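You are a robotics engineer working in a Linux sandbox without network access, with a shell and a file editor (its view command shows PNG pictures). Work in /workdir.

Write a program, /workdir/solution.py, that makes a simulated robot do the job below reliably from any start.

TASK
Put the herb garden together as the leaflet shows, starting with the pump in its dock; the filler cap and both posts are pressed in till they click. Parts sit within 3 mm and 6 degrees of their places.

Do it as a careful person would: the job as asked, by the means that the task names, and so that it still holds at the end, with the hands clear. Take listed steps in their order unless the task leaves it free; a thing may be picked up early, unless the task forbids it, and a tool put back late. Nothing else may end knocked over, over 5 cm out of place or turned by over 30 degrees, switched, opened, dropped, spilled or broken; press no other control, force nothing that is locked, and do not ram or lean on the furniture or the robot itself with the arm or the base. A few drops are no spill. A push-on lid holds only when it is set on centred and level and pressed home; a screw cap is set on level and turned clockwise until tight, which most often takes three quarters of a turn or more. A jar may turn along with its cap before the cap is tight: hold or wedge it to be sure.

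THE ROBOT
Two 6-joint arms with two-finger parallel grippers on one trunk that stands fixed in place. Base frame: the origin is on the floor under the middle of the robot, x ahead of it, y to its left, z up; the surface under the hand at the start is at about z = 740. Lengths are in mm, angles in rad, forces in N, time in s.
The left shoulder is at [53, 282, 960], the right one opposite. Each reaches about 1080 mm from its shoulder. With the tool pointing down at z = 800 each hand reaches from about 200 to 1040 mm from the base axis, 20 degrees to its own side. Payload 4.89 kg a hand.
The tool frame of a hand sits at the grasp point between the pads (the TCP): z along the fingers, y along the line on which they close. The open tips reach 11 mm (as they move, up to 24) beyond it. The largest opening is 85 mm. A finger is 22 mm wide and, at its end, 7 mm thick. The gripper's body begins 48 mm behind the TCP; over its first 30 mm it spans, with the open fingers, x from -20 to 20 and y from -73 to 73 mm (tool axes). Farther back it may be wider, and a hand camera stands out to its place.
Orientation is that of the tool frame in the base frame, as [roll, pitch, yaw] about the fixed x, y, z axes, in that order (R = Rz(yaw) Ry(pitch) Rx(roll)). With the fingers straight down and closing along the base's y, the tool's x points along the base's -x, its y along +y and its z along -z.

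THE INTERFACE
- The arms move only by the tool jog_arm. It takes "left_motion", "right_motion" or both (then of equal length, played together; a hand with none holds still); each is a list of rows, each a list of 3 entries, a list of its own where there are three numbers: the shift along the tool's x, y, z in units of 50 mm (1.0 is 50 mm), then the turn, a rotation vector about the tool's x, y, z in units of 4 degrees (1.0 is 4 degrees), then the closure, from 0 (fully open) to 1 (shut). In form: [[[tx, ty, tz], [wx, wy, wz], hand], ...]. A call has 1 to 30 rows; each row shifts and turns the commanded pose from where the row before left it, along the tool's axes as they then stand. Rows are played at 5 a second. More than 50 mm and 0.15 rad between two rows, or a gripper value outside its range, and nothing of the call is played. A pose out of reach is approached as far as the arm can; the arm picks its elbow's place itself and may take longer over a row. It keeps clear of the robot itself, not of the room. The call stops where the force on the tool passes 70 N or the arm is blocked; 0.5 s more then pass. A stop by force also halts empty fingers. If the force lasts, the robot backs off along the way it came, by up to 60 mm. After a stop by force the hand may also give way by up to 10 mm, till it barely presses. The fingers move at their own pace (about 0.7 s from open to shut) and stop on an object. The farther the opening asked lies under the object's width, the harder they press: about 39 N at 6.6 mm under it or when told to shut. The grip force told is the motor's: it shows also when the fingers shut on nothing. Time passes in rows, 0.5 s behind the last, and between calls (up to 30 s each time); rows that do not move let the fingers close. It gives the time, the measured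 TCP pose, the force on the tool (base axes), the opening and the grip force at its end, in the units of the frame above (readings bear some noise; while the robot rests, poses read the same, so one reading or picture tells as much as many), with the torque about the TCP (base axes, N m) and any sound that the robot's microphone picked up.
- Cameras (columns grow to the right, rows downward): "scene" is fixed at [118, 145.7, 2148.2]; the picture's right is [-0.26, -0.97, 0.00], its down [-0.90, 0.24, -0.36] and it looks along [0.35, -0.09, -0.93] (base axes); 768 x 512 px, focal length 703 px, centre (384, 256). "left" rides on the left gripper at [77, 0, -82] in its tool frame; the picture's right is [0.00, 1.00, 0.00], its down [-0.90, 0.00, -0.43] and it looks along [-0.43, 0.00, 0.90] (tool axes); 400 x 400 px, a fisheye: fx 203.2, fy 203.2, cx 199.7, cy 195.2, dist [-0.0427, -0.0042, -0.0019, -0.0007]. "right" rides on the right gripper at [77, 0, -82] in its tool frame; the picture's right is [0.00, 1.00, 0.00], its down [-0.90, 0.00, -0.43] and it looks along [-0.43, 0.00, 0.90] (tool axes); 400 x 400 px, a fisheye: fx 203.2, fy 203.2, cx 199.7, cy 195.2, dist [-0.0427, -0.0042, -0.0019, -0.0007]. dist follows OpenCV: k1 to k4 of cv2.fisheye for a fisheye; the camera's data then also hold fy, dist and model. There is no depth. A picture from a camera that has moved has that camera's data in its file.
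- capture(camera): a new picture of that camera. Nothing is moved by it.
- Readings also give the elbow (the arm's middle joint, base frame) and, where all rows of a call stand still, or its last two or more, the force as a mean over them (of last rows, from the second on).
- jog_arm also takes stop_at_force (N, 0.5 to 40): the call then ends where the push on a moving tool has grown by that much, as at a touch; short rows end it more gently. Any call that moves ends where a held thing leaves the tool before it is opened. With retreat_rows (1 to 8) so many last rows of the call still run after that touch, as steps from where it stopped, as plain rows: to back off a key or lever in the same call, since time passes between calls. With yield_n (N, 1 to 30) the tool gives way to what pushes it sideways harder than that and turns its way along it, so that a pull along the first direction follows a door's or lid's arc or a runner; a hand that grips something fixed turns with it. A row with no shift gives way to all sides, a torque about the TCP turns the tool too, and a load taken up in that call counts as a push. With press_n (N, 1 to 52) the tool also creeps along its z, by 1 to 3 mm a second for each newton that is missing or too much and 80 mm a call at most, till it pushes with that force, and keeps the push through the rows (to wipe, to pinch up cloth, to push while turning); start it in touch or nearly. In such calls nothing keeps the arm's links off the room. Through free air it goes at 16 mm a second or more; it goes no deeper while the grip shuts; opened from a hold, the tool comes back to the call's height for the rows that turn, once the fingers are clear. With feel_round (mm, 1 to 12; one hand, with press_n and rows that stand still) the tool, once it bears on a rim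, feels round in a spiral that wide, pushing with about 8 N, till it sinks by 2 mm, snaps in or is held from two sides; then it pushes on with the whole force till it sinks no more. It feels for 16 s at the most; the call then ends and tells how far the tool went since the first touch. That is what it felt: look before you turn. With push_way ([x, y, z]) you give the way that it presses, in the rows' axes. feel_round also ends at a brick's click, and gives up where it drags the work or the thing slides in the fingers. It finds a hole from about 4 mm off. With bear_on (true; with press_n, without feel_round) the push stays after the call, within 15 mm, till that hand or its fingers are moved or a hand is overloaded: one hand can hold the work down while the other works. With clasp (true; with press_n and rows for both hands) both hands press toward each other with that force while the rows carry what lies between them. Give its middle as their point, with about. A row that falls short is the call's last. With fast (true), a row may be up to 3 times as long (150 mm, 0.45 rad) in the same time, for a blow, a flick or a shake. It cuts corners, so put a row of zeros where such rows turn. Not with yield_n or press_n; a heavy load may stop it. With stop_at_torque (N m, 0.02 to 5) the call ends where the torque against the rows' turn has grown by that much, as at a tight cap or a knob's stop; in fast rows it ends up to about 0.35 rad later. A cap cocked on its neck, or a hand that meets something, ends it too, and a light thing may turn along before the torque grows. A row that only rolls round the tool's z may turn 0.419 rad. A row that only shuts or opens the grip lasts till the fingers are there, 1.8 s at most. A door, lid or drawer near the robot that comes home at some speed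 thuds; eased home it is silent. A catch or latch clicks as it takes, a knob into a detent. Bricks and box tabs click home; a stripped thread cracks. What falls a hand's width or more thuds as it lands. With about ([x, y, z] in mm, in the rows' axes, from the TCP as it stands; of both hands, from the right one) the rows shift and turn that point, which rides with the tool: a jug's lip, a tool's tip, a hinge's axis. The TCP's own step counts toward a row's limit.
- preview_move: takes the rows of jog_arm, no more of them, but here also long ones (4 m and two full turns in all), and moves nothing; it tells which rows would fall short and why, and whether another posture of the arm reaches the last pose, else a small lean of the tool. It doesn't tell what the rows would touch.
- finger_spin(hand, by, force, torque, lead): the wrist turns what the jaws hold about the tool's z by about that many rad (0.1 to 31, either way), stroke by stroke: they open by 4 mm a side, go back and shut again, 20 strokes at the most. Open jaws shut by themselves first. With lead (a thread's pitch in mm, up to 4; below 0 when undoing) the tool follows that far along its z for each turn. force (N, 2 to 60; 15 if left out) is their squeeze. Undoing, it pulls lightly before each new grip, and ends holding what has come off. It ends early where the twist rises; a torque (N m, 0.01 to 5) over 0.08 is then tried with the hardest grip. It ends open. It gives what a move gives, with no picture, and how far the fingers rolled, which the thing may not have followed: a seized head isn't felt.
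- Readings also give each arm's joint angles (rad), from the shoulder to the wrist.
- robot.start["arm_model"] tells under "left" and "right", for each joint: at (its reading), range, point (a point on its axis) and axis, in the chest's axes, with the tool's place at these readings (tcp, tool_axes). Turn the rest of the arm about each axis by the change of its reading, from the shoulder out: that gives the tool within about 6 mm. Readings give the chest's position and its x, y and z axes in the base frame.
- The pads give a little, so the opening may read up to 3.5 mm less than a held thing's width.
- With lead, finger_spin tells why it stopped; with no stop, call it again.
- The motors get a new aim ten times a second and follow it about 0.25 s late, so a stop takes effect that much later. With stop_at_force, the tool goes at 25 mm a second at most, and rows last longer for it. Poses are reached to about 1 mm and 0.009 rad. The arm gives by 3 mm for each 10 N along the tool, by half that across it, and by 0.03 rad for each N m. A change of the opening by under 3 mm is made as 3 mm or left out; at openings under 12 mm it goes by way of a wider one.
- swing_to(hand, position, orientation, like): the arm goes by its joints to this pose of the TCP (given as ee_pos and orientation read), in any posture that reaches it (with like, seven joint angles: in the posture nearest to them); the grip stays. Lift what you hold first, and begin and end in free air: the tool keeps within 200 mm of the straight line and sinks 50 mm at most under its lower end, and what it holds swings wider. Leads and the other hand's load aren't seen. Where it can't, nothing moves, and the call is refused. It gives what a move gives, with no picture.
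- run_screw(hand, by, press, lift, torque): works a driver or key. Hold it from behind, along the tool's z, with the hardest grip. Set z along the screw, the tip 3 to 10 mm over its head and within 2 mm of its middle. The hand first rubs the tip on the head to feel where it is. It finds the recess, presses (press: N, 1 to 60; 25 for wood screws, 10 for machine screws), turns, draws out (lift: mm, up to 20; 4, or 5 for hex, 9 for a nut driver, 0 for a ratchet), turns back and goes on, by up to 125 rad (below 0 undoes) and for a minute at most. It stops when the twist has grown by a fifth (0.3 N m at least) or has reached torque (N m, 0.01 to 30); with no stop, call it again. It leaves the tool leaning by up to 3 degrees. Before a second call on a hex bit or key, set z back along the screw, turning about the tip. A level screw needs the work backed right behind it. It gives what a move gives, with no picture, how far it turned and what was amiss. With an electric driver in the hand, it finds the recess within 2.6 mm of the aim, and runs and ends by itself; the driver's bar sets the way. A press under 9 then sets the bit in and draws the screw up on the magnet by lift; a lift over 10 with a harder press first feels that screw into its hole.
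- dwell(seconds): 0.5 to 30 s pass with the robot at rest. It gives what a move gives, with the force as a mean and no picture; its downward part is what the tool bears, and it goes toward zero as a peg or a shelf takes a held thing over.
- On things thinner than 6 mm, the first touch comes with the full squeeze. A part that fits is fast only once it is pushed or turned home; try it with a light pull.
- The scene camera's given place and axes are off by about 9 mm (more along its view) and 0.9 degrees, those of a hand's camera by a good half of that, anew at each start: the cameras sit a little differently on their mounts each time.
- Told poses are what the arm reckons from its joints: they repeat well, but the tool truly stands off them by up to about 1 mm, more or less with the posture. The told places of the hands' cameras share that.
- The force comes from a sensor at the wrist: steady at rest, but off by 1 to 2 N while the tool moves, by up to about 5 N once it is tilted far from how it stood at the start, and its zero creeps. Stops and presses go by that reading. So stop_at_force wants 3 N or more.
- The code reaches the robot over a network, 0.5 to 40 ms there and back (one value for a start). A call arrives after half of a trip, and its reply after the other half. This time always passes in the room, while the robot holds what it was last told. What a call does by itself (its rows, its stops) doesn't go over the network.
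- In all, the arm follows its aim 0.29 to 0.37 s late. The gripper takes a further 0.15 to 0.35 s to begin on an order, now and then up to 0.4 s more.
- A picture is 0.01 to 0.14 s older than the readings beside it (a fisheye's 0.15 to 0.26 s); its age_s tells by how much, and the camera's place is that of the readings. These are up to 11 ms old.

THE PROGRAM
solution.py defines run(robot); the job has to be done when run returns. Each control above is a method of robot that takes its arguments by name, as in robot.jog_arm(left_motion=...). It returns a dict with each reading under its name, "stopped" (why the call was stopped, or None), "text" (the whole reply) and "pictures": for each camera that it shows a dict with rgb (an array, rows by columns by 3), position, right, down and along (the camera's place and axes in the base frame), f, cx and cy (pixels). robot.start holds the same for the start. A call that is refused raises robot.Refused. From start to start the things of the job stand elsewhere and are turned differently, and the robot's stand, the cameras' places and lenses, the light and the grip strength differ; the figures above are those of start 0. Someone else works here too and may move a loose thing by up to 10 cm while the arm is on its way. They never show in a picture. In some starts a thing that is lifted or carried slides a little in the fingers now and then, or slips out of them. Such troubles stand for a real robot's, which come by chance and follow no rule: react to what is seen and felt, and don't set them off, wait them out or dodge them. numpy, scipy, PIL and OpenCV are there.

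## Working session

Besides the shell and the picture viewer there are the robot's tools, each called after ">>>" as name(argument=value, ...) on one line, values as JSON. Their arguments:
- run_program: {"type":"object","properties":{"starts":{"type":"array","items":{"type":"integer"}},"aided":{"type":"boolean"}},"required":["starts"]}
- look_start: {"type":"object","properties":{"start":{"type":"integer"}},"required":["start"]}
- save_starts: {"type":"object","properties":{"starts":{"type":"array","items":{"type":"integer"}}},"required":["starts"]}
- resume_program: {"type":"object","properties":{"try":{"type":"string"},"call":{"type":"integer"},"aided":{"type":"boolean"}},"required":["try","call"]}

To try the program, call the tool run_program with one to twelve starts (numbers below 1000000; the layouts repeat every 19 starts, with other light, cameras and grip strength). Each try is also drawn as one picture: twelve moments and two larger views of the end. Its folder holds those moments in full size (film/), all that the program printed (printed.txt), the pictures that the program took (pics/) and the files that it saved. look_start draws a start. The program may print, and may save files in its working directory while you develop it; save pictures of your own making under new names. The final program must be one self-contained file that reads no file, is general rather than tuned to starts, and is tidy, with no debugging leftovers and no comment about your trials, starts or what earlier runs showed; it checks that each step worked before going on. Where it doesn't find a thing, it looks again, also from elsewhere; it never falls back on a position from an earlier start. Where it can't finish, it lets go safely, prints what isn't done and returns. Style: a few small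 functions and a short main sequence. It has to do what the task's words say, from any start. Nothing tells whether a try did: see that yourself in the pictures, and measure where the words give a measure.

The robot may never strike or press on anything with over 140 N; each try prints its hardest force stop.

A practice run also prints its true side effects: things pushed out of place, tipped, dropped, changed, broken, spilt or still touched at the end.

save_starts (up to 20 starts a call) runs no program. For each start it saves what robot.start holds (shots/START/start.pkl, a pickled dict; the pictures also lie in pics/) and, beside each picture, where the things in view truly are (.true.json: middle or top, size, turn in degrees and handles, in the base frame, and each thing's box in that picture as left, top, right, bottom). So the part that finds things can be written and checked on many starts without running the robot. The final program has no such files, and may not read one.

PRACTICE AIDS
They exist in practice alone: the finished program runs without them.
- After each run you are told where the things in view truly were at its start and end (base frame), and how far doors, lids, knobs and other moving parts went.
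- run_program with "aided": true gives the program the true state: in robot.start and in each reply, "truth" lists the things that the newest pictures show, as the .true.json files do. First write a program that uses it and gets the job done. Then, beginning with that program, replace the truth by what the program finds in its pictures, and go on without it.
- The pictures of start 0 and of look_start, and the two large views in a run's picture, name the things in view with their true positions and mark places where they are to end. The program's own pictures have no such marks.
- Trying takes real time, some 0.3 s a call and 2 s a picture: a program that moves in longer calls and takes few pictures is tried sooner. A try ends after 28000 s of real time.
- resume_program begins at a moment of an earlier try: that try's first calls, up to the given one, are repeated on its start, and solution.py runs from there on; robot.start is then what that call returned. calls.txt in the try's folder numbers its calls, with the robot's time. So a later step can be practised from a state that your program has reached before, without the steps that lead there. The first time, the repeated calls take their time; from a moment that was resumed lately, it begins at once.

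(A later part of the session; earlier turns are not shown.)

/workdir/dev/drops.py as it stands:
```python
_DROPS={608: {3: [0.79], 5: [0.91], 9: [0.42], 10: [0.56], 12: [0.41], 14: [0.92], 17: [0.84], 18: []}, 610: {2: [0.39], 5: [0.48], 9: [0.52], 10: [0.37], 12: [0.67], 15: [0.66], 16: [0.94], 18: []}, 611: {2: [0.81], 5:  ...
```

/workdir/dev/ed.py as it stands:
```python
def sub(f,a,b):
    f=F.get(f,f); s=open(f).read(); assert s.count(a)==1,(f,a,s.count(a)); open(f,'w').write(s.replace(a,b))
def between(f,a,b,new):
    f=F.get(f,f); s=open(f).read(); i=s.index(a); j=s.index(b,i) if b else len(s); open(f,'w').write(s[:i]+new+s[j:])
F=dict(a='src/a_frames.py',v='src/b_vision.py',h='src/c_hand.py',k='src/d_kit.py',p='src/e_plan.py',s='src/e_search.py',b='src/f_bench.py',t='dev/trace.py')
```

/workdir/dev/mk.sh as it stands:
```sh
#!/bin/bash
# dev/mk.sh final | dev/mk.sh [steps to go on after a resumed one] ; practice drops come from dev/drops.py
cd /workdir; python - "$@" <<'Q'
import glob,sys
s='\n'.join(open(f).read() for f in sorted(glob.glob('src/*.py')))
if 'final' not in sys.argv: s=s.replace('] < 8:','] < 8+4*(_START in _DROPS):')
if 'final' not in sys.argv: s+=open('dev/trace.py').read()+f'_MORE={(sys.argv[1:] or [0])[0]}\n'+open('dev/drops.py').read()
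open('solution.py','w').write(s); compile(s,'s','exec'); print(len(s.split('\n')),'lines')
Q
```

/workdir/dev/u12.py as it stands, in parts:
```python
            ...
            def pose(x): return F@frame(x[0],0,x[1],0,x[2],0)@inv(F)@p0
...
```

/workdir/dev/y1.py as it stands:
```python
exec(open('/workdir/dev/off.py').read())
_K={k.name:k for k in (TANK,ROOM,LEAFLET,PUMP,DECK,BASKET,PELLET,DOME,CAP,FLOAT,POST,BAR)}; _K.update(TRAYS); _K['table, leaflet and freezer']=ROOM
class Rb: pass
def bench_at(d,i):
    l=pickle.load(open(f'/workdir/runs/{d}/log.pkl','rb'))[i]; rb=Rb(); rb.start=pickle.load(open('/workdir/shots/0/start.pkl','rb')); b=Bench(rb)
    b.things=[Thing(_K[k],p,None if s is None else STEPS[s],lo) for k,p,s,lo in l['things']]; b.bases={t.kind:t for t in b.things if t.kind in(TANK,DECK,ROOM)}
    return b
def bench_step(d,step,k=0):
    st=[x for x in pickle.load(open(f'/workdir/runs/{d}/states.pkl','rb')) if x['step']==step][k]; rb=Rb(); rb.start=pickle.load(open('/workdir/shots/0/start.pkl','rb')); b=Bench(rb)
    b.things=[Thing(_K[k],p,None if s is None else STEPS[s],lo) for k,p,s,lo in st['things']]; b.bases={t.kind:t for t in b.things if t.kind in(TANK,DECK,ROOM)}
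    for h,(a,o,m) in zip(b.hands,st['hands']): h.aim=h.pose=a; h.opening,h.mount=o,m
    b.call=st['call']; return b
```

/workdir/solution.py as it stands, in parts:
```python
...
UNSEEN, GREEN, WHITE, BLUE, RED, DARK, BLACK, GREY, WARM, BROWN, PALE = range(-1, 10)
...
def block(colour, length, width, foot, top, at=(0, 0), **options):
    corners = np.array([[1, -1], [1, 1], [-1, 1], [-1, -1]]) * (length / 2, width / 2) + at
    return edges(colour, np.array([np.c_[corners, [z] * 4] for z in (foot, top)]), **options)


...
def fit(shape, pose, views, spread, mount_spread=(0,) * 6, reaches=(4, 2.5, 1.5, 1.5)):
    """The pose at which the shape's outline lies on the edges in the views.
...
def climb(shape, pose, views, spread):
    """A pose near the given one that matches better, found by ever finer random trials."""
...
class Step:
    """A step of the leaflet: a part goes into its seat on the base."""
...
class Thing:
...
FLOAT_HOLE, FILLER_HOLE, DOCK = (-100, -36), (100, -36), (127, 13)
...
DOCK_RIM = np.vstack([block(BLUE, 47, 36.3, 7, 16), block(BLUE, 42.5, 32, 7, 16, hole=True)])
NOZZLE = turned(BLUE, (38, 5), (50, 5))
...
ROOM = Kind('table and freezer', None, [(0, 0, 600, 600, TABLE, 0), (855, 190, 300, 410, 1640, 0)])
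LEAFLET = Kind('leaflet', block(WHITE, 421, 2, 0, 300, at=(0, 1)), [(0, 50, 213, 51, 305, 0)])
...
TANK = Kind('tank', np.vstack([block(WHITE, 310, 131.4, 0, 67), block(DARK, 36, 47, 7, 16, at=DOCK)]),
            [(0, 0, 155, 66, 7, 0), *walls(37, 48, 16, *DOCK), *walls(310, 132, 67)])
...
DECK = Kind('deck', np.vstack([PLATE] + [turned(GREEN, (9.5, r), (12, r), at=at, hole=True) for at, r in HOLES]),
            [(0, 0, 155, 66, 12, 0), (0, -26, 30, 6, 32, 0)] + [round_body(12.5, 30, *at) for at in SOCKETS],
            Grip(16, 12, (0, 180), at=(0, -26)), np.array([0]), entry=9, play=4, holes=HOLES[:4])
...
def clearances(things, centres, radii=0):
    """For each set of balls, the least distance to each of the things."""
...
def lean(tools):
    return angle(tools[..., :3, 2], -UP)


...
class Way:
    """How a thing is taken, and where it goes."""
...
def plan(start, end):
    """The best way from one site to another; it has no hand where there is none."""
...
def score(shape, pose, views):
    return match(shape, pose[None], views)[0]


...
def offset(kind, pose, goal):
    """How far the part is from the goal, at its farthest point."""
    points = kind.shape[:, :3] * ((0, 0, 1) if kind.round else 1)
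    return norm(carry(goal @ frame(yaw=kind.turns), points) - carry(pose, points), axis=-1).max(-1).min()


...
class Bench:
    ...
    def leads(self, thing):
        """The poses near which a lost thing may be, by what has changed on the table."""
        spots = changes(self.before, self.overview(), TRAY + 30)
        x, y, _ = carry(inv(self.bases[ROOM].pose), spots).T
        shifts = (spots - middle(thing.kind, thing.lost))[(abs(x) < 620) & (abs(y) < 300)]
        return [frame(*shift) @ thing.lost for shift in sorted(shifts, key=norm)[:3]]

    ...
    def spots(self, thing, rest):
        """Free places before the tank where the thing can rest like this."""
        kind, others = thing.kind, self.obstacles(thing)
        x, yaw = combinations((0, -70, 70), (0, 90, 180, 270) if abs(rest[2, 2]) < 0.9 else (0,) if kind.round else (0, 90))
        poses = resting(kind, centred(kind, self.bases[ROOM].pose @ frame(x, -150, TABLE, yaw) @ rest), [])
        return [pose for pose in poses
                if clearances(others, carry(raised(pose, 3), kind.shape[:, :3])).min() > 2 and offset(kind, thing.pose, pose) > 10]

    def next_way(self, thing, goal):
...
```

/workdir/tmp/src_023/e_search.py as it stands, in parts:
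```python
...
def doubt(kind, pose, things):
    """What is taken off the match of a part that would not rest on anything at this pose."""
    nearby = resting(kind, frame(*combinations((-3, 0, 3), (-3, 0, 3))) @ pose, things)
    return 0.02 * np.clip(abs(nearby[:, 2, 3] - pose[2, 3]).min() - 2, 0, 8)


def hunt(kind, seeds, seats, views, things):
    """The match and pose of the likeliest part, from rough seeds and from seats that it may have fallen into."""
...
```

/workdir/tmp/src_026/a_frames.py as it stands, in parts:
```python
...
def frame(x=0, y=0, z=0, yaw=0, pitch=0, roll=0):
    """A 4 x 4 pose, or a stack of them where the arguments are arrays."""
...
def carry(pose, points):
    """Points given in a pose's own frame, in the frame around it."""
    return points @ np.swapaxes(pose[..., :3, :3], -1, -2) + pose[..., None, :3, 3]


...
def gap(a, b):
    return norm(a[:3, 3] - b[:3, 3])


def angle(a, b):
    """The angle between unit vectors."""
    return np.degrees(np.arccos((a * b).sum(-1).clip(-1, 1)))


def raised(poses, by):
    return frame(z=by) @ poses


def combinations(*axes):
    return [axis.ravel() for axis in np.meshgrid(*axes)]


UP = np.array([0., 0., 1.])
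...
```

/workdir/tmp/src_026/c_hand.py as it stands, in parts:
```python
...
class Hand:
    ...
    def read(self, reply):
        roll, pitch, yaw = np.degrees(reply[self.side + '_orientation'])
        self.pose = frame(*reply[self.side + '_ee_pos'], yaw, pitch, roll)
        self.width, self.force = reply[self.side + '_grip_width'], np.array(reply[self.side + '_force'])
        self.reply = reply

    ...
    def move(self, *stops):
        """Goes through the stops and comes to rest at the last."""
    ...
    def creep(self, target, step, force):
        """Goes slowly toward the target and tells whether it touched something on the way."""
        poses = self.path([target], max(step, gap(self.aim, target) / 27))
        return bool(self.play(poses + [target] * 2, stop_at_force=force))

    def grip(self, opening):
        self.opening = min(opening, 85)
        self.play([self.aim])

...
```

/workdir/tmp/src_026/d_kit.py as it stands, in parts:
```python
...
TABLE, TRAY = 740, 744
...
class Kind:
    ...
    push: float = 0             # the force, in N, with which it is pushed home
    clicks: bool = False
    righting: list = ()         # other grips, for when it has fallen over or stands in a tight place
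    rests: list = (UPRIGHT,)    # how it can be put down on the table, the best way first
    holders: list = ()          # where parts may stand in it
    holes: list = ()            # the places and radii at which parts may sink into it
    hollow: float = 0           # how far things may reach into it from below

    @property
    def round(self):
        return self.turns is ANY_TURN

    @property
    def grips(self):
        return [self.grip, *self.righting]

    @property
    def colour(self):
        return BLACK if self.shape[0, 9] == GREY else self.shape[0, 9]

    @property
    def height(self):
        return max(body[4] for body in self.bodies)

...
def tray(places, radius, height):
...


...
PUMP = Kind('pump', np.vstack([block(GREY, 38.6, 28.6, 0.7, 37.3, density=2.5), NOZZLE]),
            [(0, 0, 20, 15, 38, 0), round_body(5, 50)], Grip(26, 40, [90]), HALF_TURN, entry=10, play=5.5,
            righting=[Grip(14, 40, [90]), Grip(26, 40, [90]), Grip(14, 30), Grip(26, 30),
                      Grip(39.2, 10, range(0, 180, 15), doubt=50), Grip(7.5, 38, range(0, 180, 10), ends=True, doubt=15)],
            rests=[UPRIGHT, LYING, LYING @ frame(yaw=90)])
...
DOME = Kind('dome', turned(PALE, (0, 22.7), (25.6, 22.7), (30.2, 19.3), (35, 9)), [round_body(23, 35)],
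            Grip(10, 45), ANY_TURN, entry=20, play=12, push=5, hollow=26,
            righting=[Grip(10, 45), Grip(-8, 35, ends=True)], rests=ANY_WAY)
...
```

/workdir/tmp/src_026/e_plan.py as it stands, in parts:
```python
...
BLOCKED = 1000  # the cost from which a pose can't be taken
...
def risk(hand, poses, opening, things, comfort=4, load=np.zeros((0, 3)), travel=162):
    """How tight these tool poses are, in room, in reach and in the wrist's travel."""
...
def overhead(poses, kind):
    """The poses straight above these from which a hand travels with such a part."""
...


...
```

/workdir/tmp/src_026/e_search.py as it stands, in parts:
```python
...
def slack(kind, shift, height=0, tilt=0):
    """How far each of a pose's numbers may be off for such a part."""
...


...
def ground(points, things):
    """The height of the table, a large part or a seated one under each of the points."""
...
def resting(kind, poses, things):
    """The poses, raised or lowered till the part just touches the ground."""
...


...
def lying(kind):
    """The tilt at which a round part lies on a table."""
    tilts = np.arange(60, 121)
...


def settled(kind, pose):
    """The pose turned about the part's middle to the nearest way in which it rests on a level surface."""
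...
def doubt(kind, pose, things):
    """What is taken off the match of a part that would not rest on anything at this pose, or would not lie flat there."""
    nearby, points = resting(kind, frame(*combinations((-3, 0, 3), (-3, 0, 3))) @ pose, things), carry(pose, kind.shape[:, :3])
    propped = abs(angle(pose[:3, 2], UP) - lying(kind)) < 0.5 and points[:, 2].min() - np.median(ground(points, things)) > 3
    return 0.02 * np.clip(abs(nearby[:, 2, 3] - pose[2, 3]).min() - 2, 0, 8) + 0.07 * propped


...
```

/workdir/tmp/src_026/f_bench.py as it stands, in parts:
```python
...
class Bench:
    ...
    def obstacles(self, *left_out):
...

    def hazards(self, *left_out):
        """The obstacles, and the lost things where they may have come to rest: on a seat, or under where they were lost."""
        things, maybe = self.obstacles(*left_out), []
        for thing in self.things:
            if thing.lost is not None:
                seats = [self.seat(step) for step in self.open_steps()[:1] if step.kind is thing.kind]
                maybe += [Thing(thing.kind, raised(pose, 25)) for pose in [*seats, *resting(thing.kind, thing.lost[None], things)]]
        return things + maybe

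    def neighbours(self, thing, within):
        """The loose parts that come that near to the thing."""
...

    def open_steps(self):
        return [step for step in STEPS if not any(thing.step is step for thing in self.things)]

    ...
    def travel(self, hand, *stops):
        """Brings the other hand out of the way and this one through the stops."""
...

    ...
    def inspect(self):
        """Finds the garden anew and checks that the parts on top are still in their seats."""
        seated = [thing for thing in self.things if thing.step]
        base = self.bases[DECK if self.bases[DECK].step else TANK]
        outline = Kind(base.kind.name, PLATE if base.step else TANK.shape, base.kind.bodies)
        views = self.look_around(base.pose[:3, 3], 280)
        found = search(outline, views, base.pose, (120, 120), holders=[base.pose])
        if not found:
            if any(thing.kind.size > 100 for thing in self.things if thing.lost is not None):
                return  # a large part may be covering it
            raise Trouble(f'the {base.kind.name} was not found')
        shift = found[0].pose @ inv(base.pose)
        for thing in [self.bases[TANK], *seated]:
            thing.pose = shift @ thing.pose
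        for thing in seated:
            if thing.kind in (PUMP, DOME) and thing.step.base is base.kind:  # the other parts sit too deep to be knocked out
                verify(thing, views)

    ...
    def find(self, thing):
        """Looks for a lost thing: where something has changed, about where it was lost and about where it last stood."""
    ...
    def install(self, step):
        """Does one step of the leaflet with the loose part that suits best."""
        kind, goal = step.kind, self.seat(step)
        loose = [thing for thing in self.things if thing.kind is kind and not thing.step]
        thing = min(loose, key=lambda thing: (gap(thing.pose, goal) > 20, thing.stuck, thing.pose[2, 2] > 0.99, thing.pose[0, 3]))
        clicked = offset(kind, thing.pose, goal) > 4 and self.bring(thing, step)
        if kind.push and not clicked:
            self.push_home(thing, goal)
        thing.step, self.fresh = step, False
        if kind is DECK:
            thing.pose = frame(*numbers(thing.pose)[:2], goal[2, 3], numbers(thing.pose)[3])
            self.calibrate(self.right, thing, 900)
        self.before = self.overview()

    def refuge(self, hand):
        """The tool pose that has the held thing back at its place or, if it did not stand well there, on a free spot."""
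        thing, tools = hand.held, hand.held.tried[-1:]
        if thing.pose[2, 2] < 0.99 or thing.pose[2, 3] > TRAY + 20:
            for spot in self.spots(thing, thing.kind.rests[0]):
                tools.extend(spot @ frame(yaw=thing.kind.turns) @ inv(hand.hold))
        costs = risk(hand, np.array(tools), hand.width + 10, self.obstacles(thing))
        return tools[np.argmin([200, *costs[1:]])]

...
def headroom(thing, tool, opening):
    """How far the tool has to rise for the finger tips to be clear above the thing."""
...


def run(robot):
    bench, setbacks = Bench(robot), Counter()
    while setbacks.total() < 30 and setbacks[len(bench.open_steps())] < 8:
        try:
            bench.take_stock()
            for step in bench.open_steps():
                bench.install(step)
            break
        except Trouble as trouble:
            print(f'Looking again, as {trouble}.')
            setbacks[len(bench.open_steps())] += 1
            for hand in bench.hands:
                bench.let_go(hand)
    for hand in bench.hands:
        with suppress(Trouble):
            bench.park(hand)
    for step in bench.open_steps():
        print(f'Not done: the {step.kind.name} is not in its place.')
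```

```bash
cd /workdir && python - <<'EOF'
exec(open('dev/ed.py').read())
sub('k',"""    @property
    def shape(self):
""","""    @property
    def astray(self):
        \"\"\"Whether it does not simply stand on the table or a tray.\"\"\"
        return bool(self.pose[2, 2] < 0.99 or self.pose[2, 3] > TRAY + 5)

    @property
    def shape(self):
""")
sub('b',"thing.stuck, thing.pose[2, 2] > 0.99, thing.pose[0, 3]))","thing.stuck, not thing.astray, thing.pose[0, 3]))")
sub('b',"        if thing.pose[2, 2] < 0.99 or thing.pose[2, 3] > TRAY + 20:\n","        if thing.astray:\n")
sub('b',"""    def open_steps(self):""","""    def covered(self, thing):
        \"\"\"Whether a large loose part may hide the thing.\"\"\"
        return any(other.kind.large for other in self.neighbours(thing, 50))

    def open_steps(self):""")
sub('b',"""        seated = [thing for thing in self.things if thing.step]
        base =""","""        for thing in self.things:
            if thing.kind.large and thing.lost is not None:
                self.find(thing)
        seated = [thing for thing in self.things if thing.step]
        base =""")
sub('b',"""            if any(thing.kind.size > 100 for thing in self.things if thing.lost is not None):
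                return  # a large part may be covering it
""","""            if self.covered(base):
                return
""")
sub('b',"""        for thing in seated:
            if thing.kind in (PUMP, DOME) and thing.step.base is base.kind:  # the other parts sit too deep to be knocked out
""","""        for thing in seated:  # the other kinds sit too deep to be knocked out
            if thing.kind in (PUMP, DOME) and thing.step.base is base.kind and not self.covered(thing):
""")
sub('b',"""        thing.step, self.fresh = step, False
""","""        thing.step, self.fresh = step, False
        for other in self.things:
            other.examined = False
""")
sub('b',"setbacks.total() < 30 and setbacks[len(bench.open_steps())] < 8:","setbacks.total() < 40 and setbacks[len(bench.open_steps())] < 10:")
sub('k',"""    @property
    def size(self):
        return abs(self.shape[:, :2]).max()
""","""    @property
    def size(self):
        return abs(self.shape[:, :2]).max()

    @property
    def large(self):
        return self.shape is None or self.size > 100
""")
sub('s',"""    nearby, points = resting(kind, frame(*combinations((-3, 0, 3), (-3, 0, 3))) @ pose, things), carry(pose, kind.shape[:, :3])
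    propped = abs(angle(pose[:3, 2], UP) - lying(kind)) < 0.5 and points[:, 2].min() - np.median(ground(points, things)) > 3
""","""    nearby = resting(kind, frame(*combinations((-3, 0, 3), (-3, 0, 3))) @ pose, things)
    points = carry(pose, np.vstack([kind.shape[:, :3], kind.hollow * UP]))
    flat = angle(settled(kind, pose)[:3, 2], pose[:3, 2]) < 0.5
    propped = flat and points[:, 2].min() - np.median(ground(points, things)) > 3
""")
EOF
grep -n "size [<>] 100" src/*.py
```

```text
src/d_kit.py:60:        return self.shape is None or self.size > 100
src/e_search.py:47:    step = 12 if kind.size > 100 else 5
src/e_search.py:52:    poses = [fit(kind.shape, climb(kind.shape, pose, views, slack(kind, step / 2)), views, slack(kind, 3, 3 * (kind.size < 100)))
src/e_search.py:88:    x, y, yaw = RANDOM.normal(size=(3, count)) * np.array([[span], [span], [15 if kind.size > 100 else 180]])
src/e_search.py:154:    alike = [thing for thing in things if thing.kind.grip and thing.kind.size < 100 and thing.kind.colour == kind.colour]
src/f_bench.py:182:            if other.kind.size < 100 and not other.examined:
src/f_bench.py:305:            if cost < least and other.kind.size < 100:
src/f_bench.py:393:            spread = slack(kind, 2, 2, 1) if kind.size > 100 else slack(kind, 2)
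```

```bash
cd /workdir && python - <<'EOF'
exec(open('dev/ed.py').read())
sub('k',"        return self.shape is None or self.size > 100\n","        return bool(self.size > 100)\n")
sub('b',"if thing.kind.large and thing.lost is not None:","if thing.lost is not None and thing.kind.large:")
sub('s',"step = 12 if kind.size > 100 else 5","step = 12 if kind.large else 5")
sub('s',"slack(kind, 3, 3 * (kind.size < 100))","slack(kind, 3, 0 if kind.large else 3)")
sub('s',"[15 if kind.size > 100 else 180]","[15 if kind.large else 180]")
sub('s',"thing.kind.grip and thing.kind.size < 100 and","thing.kind.grip and not thing.kind.large and")
sub('b',"if other.kind.size < 100 and not other.examined:","if not other.kind.large and not other.examined:")
sub('b',"if cost < least and other.kind.size < 100:","if cost < least and not other.kind.large:")
sub('b',"if kind.size > 100 else slack","if kind.large else slack")
EOF
sed -i "s/\] < 8:','\] < 8+4/] < 10:','] < 10+2/" dev/mk.sh; cat dev/z4.sh; export OMP_NUM_THREADS=1; python dev/z4.py make; time bash dev/z4.sh dome
```

```text
export OMP_NUM_THREADS=1; cd /workdir; python -W ignore dev/z4.py $1 0 2 > /tmp/o1 2>&1 & python -W ignore dev/z4.py $1 1 2 > /tmp/o2 2>&1; wait; cat /tmp/o1 /tmp/o2 | sort
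Counter({'pump': 92, 'pellet': 78, 'basket': 67, 'dome': 64, 'float stick': 27, 'light bar': 21, 'deck': 10, 'filler cap': 8})
020_start66 151 dome [816.0, -41.0, 837.0] 13 -> 0.95 err 3 tilt 0
023_start409 345 dome [859.0, 9.0, 837.0] 20 -> 0.94 err 9 tilt 0
023_start414 111 dome [821.0, 22.0, 837.0] 18 -> 0.95 err 2 tilt 0
023_start414 128 dome [823.0, 16.0, 838.0] 14 -> 0.90 err 4 tilt 0
023_start416 267 dome [769.0, -46.0, 839.0] 30 -> 0.65 err 5 tilt 30
023_start416 289 dome [767.0, -42.0, 839.0] 32 -> 0.54 err 14 tilt 90
026_start611 180 dome [768.0, 171.0, 833.0] 0 -> 0.71 err 4 tilt 8
026_start611 191 dome [769.0, 163.0, 837.0] 20 -> 0.80 err 5 tilt 21
026_start611 283 dome [766.0, 2.0, 833.0] 0 -> 0.57 err 3 tilt 24
026_start611 316 dome [769.0, 59.0, 833.0] 0 -> 0.53 err 31 tilt 109
bad 5 of 32 [1.79 2.85 0.89]
bad 5 of 32 [1.96 2.75 0.9 ]
real	3m44.295s
user	7m22.064s
sys	0m1.689s
```

```bash
cd /workdir && export OMP_NUM_THREADS=1; python dev/dr.py 020 023 2>&1 | sed 's/!\([a-z ]*\) was let go for practice;/DROP/g' | grep -i "go home" | cut -c1-700; grep -h -B3 "TROUBLE push_home" runs/0{18,20,21,23,24,26}_*/trace.txt | grep "push_home/creep" | cut -c1-170
```

```text
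10 dome: r30w45 !dome does not go home; hhhhhh F15(dome 925,79,838 20° m0.81 e1/19°) l20w45 OK
   DROP hh F9(dome 818,-40,835 0° m0.97 e3/13°) r0w45 !dome does not go home; hhhh F10(dome 822,-28,835 18° m0.89 e2/19°) r20w45 OK
   DROP hh F8(dome 849,-196,760 0° m0.91 e7/29°) r20w45 !dome does not go home; hh F9(dome 861,5,836 20° m0.89 e2/20°) r20w45 OK
   DROP hhhhhhhhhh F13(dome 877,61,849 108° m0.43 e13/19°) l60w45 !dome does not go into its seat; hhhh F14(dome 876,69,830 0° m0.88 e7/19°) l10w45 !dome does not go home; hh F15(dome 872,67,829 29° m0.81 e8/19°) l10w45 !dome does not go into its seat; hh F16(dome 875,65,836 18° m0.89 e1/19°) l30w45 OK
11 dome: r20w45 !dome does not go home; hhhhhh F17(dome 864,11,830 0° m0.94 e9/20°) r20w45 OK
  #745 t2415 l install/push_home/creep n24 [914.9  71.1 881.  -15.  -29.8  -0.1] lag[-0.7 -0.8 11.9] w0.0 F[-0.4 -2.2  1.6]  STOP touch 
  #593 t1850 r install/push_home/creep n25 [817.4 -35.7 879.2  14.9  -0.2   0.2] lag[ 0.1 -0.9 12.4] w0.0 F[ 1.3 -0.3  1. ]  STOP touch 
  #553 t1767 l install/push_home/creep n25 [871.9  11.2 884.3 -29.9 -14.8  -0. ] lag[ 1.3  0.8 15.4] w0.0 F[0.4 0.2 2.5]  STOP touch 
  #953 t3242 l install/push_home/creep n25 [871.   70.3 881.6 -14.9 -15.2  -0.3] lag[-0.6 -0.  12.7] w0.0 F[ 0.6 -0.1  1.9]  STOP touch 
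  #1087 t3630 l install/push_home/creep n25 [871.4  14.6 881.4 -29.8 -15.1   0. ] lag[ 0.5  0.6 12.5] w0.0 F[ 0.3 -0.7  2.4]  STOP touch 
  #333 t923 r install/push_home/creep n25 [817.  -33.6 866.1  14.9  -0.1  -0.1] lag[-0.1  0.7 -0.7] w39.7 F[-0.9  0.4 -0.2]   
  #674 t2101 l install/push_home/creep n25 [768.1 170.9 879.5 -15.    0.5   0.2] lag[-0.  -0.2 12.7] w0.0 F[-0.3  0.5  2.2]  STOP touch 
```

```bash
cd /workdir && python - <<'EOF'
exec(open('dev/ed.py').read())
between('b',"    def let_go(self, hand):","def headroom(",'''    def set_down(self, hand):
        """Lowers the held thing at its refuge or, failing that, where the hand is."""
        thing, tool = hand.held, self.refuge(hand)
        with suppress(Trouble):
            hand.move(overhead(hand.aim, thing.kind))
            self.travel(hand, overhead(tool, thing.kind), raised(tool, thing.kind.entry + 15))
        if hand.held:
            with suppress(Trouble):
                hand.creep(raised(hand.aim, TABLE - hand.aim[2, 3]), 3, 8)
            thing.lost, hand.held = hand.pose @ hand.hold, None

    def let_go(self, hand):
        """Sets down what the hand holds, and gets the hand clear."""
        if hand.held:
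            self.set_down(hand)
            if risk(hand, hand.pose[None], 85, self.obstacles())[0] < BLOCKED:
                hand.opening = 85
        if gap(hand.aim, hand.rest) > 10:
            with suppress(Trouble):
                hand.grip(max(hand.opening, hand.width + 10))
                hand.move(raised(hand.aim, max(60, 900 - hand.aim[2, 3])))


''')
EOF
time bash dev/z4.sh bask,fill
```

```text
020_start64 67 basket [909.0, -352.0, 766.0] 91 -> 0.69 err 4 tilt 156
020_start64 79 basket [909.0, -352.0, 766.0] 91 -> 0.71 err 3 tilt 118
020_start67 173 filler cap [808.0, -115.0, 822.0] 21 -> 0.91 err 2 tilt 0
023_start405 34 basket [755.0, -236.0, 766.0] 66 -> 0.79 err 1 tilt 75
023_start416 326 filler cap [604.0, 301.0, 758.0] 148 -> 0.67 err 7 tilt 170
026_start615 71 basket [803.0, -348.0, 762.0] 77 -> 0.80 err 2 tilt 89
bad 3 of 37 [1.34 2.63 0.88]
bad 3 of 38 [0.92 1.79 0.87]
real	5m33.586s
user	10m41.739s
sys	0m3.441s
```

```bash
cd /workdir && echo "_DROPS={}" > dev/drops.py && dev/mk.sh final && (python -m pyflakes solution.py 2>&1 | head); grep -n "print\|open(\|trace\b" solution.py; awk 'length>130' solution.py | wc -l; rm -rf tmp/src_027; cp -r src tmp/src_027; python - <<'EOF'
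import ast,re
s=open('/workdir/solution.py').read(); t=ast.parse(s)
names=[n.name for n in ast.walk(t) if isinstance(n,(ast.FunctionDef,ast.ClassDef))]+[x.id for n in t.body if isinstance(n,ast.Assign) for tg in n.targets for x in ast.walk(tg) if isinstance(x,ast.Name)]
print([n for n in names if len(re.findall(r'\b'+n+r'\b',s))<2])
print(sorted(((n.end_lineno-n.lineno+1,n.name) for n in ast.walk(t) if isinstance(n,ast.FunctionDef)),reverse=True)[:10])
EOF
```

```text
1463 lines
python3.13: No module named pyflakes
223:def trace(shape, pose, view, reach):
258:        traces = [trace(shape, pose, view, reach) for view in views]
1454:            print(f'Looking again, as {trouble}.')
1462:        print(f'Not done: the {step.kind.name} is not in its place.')
9
['__post_init__', 'INVERTED']
[(30, 'fit'), (26, 'explore'), (24, 'take'), (24, 'nudge'), (20, 'route'), (20, 'put'), (20, 'inspect'), (20, 'bring'), (19, 'survey'), (19, 'play')]
```

```bash
cd /workdir && awk 'length>128{print FILENAME": "$0}' src/*.py
```

```text
src/d_kit.py: STEPS = [Step(PUMP, TANK, frame(*DOCK, 0, 90), DOCK_RIM, 7, replace(PUMP, shape=np.vstack([block(GREY, 39, 29, 9, 37.3), NOZZLE]))),
src/e_plan.py:     costs = np.array([sum(risk(hand, stop, 0, things) for stop in [*poses, raised(poses[0], 40)]) + lean(tools) / 5 for hand in hands])
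src/e_search.py:     poses = [fit(kind.shape, climb(kind.shape, pose, views, slack(kind, step / 2)), views, slack(kind, 3, 0 if kind.large else 3))
src/e_search.py:     for pose in sorted(poses, key=lambda pose: -score(kind.shape, pose, views) - 0.15 * any(gap(pose, at) < 6 for at in holders)):
src/f_bench.py: PROBES = sorted(zip(*combinations(1.2 * np.arange(-3, 4), 1.2 * np.arange(-2, 3))), key=lambda p: np.hypot(0.8 * p[0], p[1]))[:17]
src/f_bench.py:                 maybe += [Thing(thing.kind, raised(pose, 25)) for pose in [*seats, *resting(thing.kind, thing.lost[None], things)]]
src/f_bench.py:         pose = fit(thing.kind.shape, thing.pose, views, slack(thing.kind, 8), (6, 6, 10, 0.6, 0.6, 0.6), (14, 9, 6, 4, 2.5, 1.5, 1.5))
src/f_bench.py:         tank, deck, room, leaflet = self.things = [*tanks, *decks, Thing(ROOM, raised(tanks[0].pose, -TABLE)), Thing(LEAFLET, behind)]
src/f_bench.py:         leaflet.pose = fit(LEAFLET.shape, climb(LEAFLET.shape, behind, views, np.array([35, 35, 0, 4, 2, 1])), views, slack(LEAFLET, 6, 0, 2))
src/f_bench.py:         """The match and pose of a part that seems to be at about this pose, from close views, which also check its neighbours."""
src/f_bench.py:         searches = [(near, 50, 260) for near in [*self.leads(thing), thing.lost]] + [(thing.lost, 140, 400), (thing.pose, 140, 400)]
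src/f_bench.py:                 way = min([Way(), *(plan(start, end) for end in ends)], key=lambda way: way.cost + 50 * (way.grip is not other.kind.grip))
src/f_bench.py:                 if clearances(others, carry(raised(pose, 3), kind.shape[:, :3])).min() > 2 and offset(kind, thing.pose, pose) > 10]
```

```bash
cd /workdir && python - <<'EOF'
exec(open('dev/ed.py').read())
sub('k',"""STEPS = [Step(PUMP, TANK, frame(*DOCK, 0, 90), DOCK_RIM, 7, replace(PUMP, shape=np.vstack([block(GREY, 39, 29, 9, 37.3), NOZZLE]))),
         Step(DECK, TANK, frame(), TANK.shape, 60)]
""","""DOCKED_PUMP = replace(PUMP, shape=np.vstack([block(GREY, 39, 29, 9, 37.3), NOZZLE]))

STEPS = [Step(PUMP, TANK, frame(*DOCK, 0, 90), DOCK_RIM, 7, DOCKED_PUMP), Step(DECK, TANK, frame(), TANK.shape, 60)]
""")
sub('p',"""    costs = np.array([sum(risk(hand, stop, 0, things) for stop in [*poses, raised(poses[0], 40)]) + lean(tools) / 5 for hand in hands])
""","""    stops = [*poses, raised(poses[0], 40)]
    costs = np.array([sum(risk(hand, stop, 0, things) for stop in stops) + lean(tools) / 5 for hand in hands])
""")
sub('s',"""    poses = [fit(kind.shape, climb(kind.shape, pose, views, slack(kind, step / 2)), views, slack(kind, 3, 0 if kind.large else 3))
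             for pose in [*seeds, *holders]]
    found = []
    for pose in sorted(poses, key=lambda pose: -score(kind.shape, pose, views) - 0.15 * any(gap(pose, at) < 6 for at in holders)):
""","""    poses = [climb(kind.shape, pose, views, slack(kind, step / 2)) for pose in [*seeds, *holders]]
    poses = [fit(kind.shape, pose, views, slack(kind, 3, 0 if kind.large else 3)) for pose in poses]
    poses.sort(key=lambda pose: -score(kind.shape, pose, views) - 0.15 * any(gap(pose, at) < 6 for at in holders))
    found = []
    for pose in poses:
""")
sub('b',"""PROBES = sorted(zip(*combinations(1.2 * np.arange(-3, 4), 1.2 * np.arange(-2, 3))), key=lambda p: np.hypot(0.8 * p[0], p[1]))[:17]
""","""PROBES = sorted(zip(*combinations(1.2 * np.arange(-3, 4), 1.2 * np.arange(-2, 3))),
                key=lambda shift: np.hypot(0.8 * shift[0], shift[1]))[:17]  # the shifts with which a seat is felt for
""")
sub('b',"""                maybe += [Thing(thing.kind, raised(pose, 25)) for pose in [*seats, *resting(thing.kind, thing.lost[None], things)]]
""","""                below = resting(thing.kind, thing.lost[None], things)
                maybe += [Thing(thing.kind, raised(pose, 25)) for pose in [*seats, *below]]
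""")
sub('b',"""        pose = fit(thing.kind.shape, thing.pose, views, slack(thing.kind, 8), (6, 6, 10, 0.6, 0.6, 0.6), (14, 9, 6, 4, 2.5, 1.5, 1.5))
""","""        pose = fit(thing.kind.shape, thing.pose, views, slack(thing.kind, 8),
                   mount_spread=(6, 6, 10, 0.6, 0.6, 0.6), reaches=(14, 9, 6, 4, 2.5, 1.5, 1.5))
""")
sub('b',"""        tank, deck, room, leaflet = self.things = [*tanks, *decks, Thing(ROOM, raised(tanks[0].pose, -TABLE)), Thing(LEAFLET, behind)]
""","""        room, leaflet = Thing(ROOM, raised(tanks[0].pose, -TABLE)), Thing(LEAFLET, behind)
        tank, deck, *_ = self.things = [*tanks, *decks, room, leaflet]
""")
sub('b',"""        leaflet.pose = fit(LEAFLET.shape, climb(LEAFLET.shape, behind, views, np.array([35, 35, 0, 4, 2, 1])), views, slack(LEAFLET, 6, 0, 2))
""","""        behind = climb(LEAFLET.shape, behind, views, np.array([35, 35, 0, 4, 2, 1]))
        leaflet.pose = fit(LEAFLET.shape, behind, views, slack(LEAFLET, 6, 0, 2))
""")
sub('b',"The match and pose of a part that seems to be at about this pose, from close views, which also check its neighbours.","The match and pose of a part at about this pose, from close views, which also check its neighbours.")
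sub('b',"""        searches = [(near, 50, 260) for near in [*self.leads(thing), thing.lost]] + [(thing.lost, 140, 400), (thing.pose, 140, 400)]
""","""        searches = [(near, 50, 260) for near in [*self.leads(thing), thing.lost]]
        searches += [(thing.lost, 140, 400), (thing.pose, 140, 400)]
""")
sub('b',"""                way = min([Way(), *(plan(start, end) for end in ends)], key=lambda way: way.cost + 50 * (way.grip is not other.kind.grip))
""","""                ways = [Way(), *(plan(start, end) for end in ends)]
                way = min(ways, key=lambda way: way.cost + 50 * (way.grip is not other.kind.grip))
""")
sub('b',"""        return [pose for pose in poses
                if clearances(others, carry(raised(pose, 3), kind.shape[:, :3])).min() > 2 and offset(kind, thing.pose, pose) > 10]
""","""        free = [pose for pose in poses if clearances(others, carry(raised(pose, 3), kind.shape[:, :3])).min() > 2]
        return [pose for pose in free if offset(kind, thing.pose, pose) > 10]
""")
EOF
dev/mk.sh final; rm -rf tmp/src_027; cp -r src tmp/src_027; cp solution.py tmp/final_027.py; OMP_NUM_THREADS=1 python -c "import solution; print(len(solution.STEPS))"; rm -rf __pycache__
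```

```text
1473 lines
19
```

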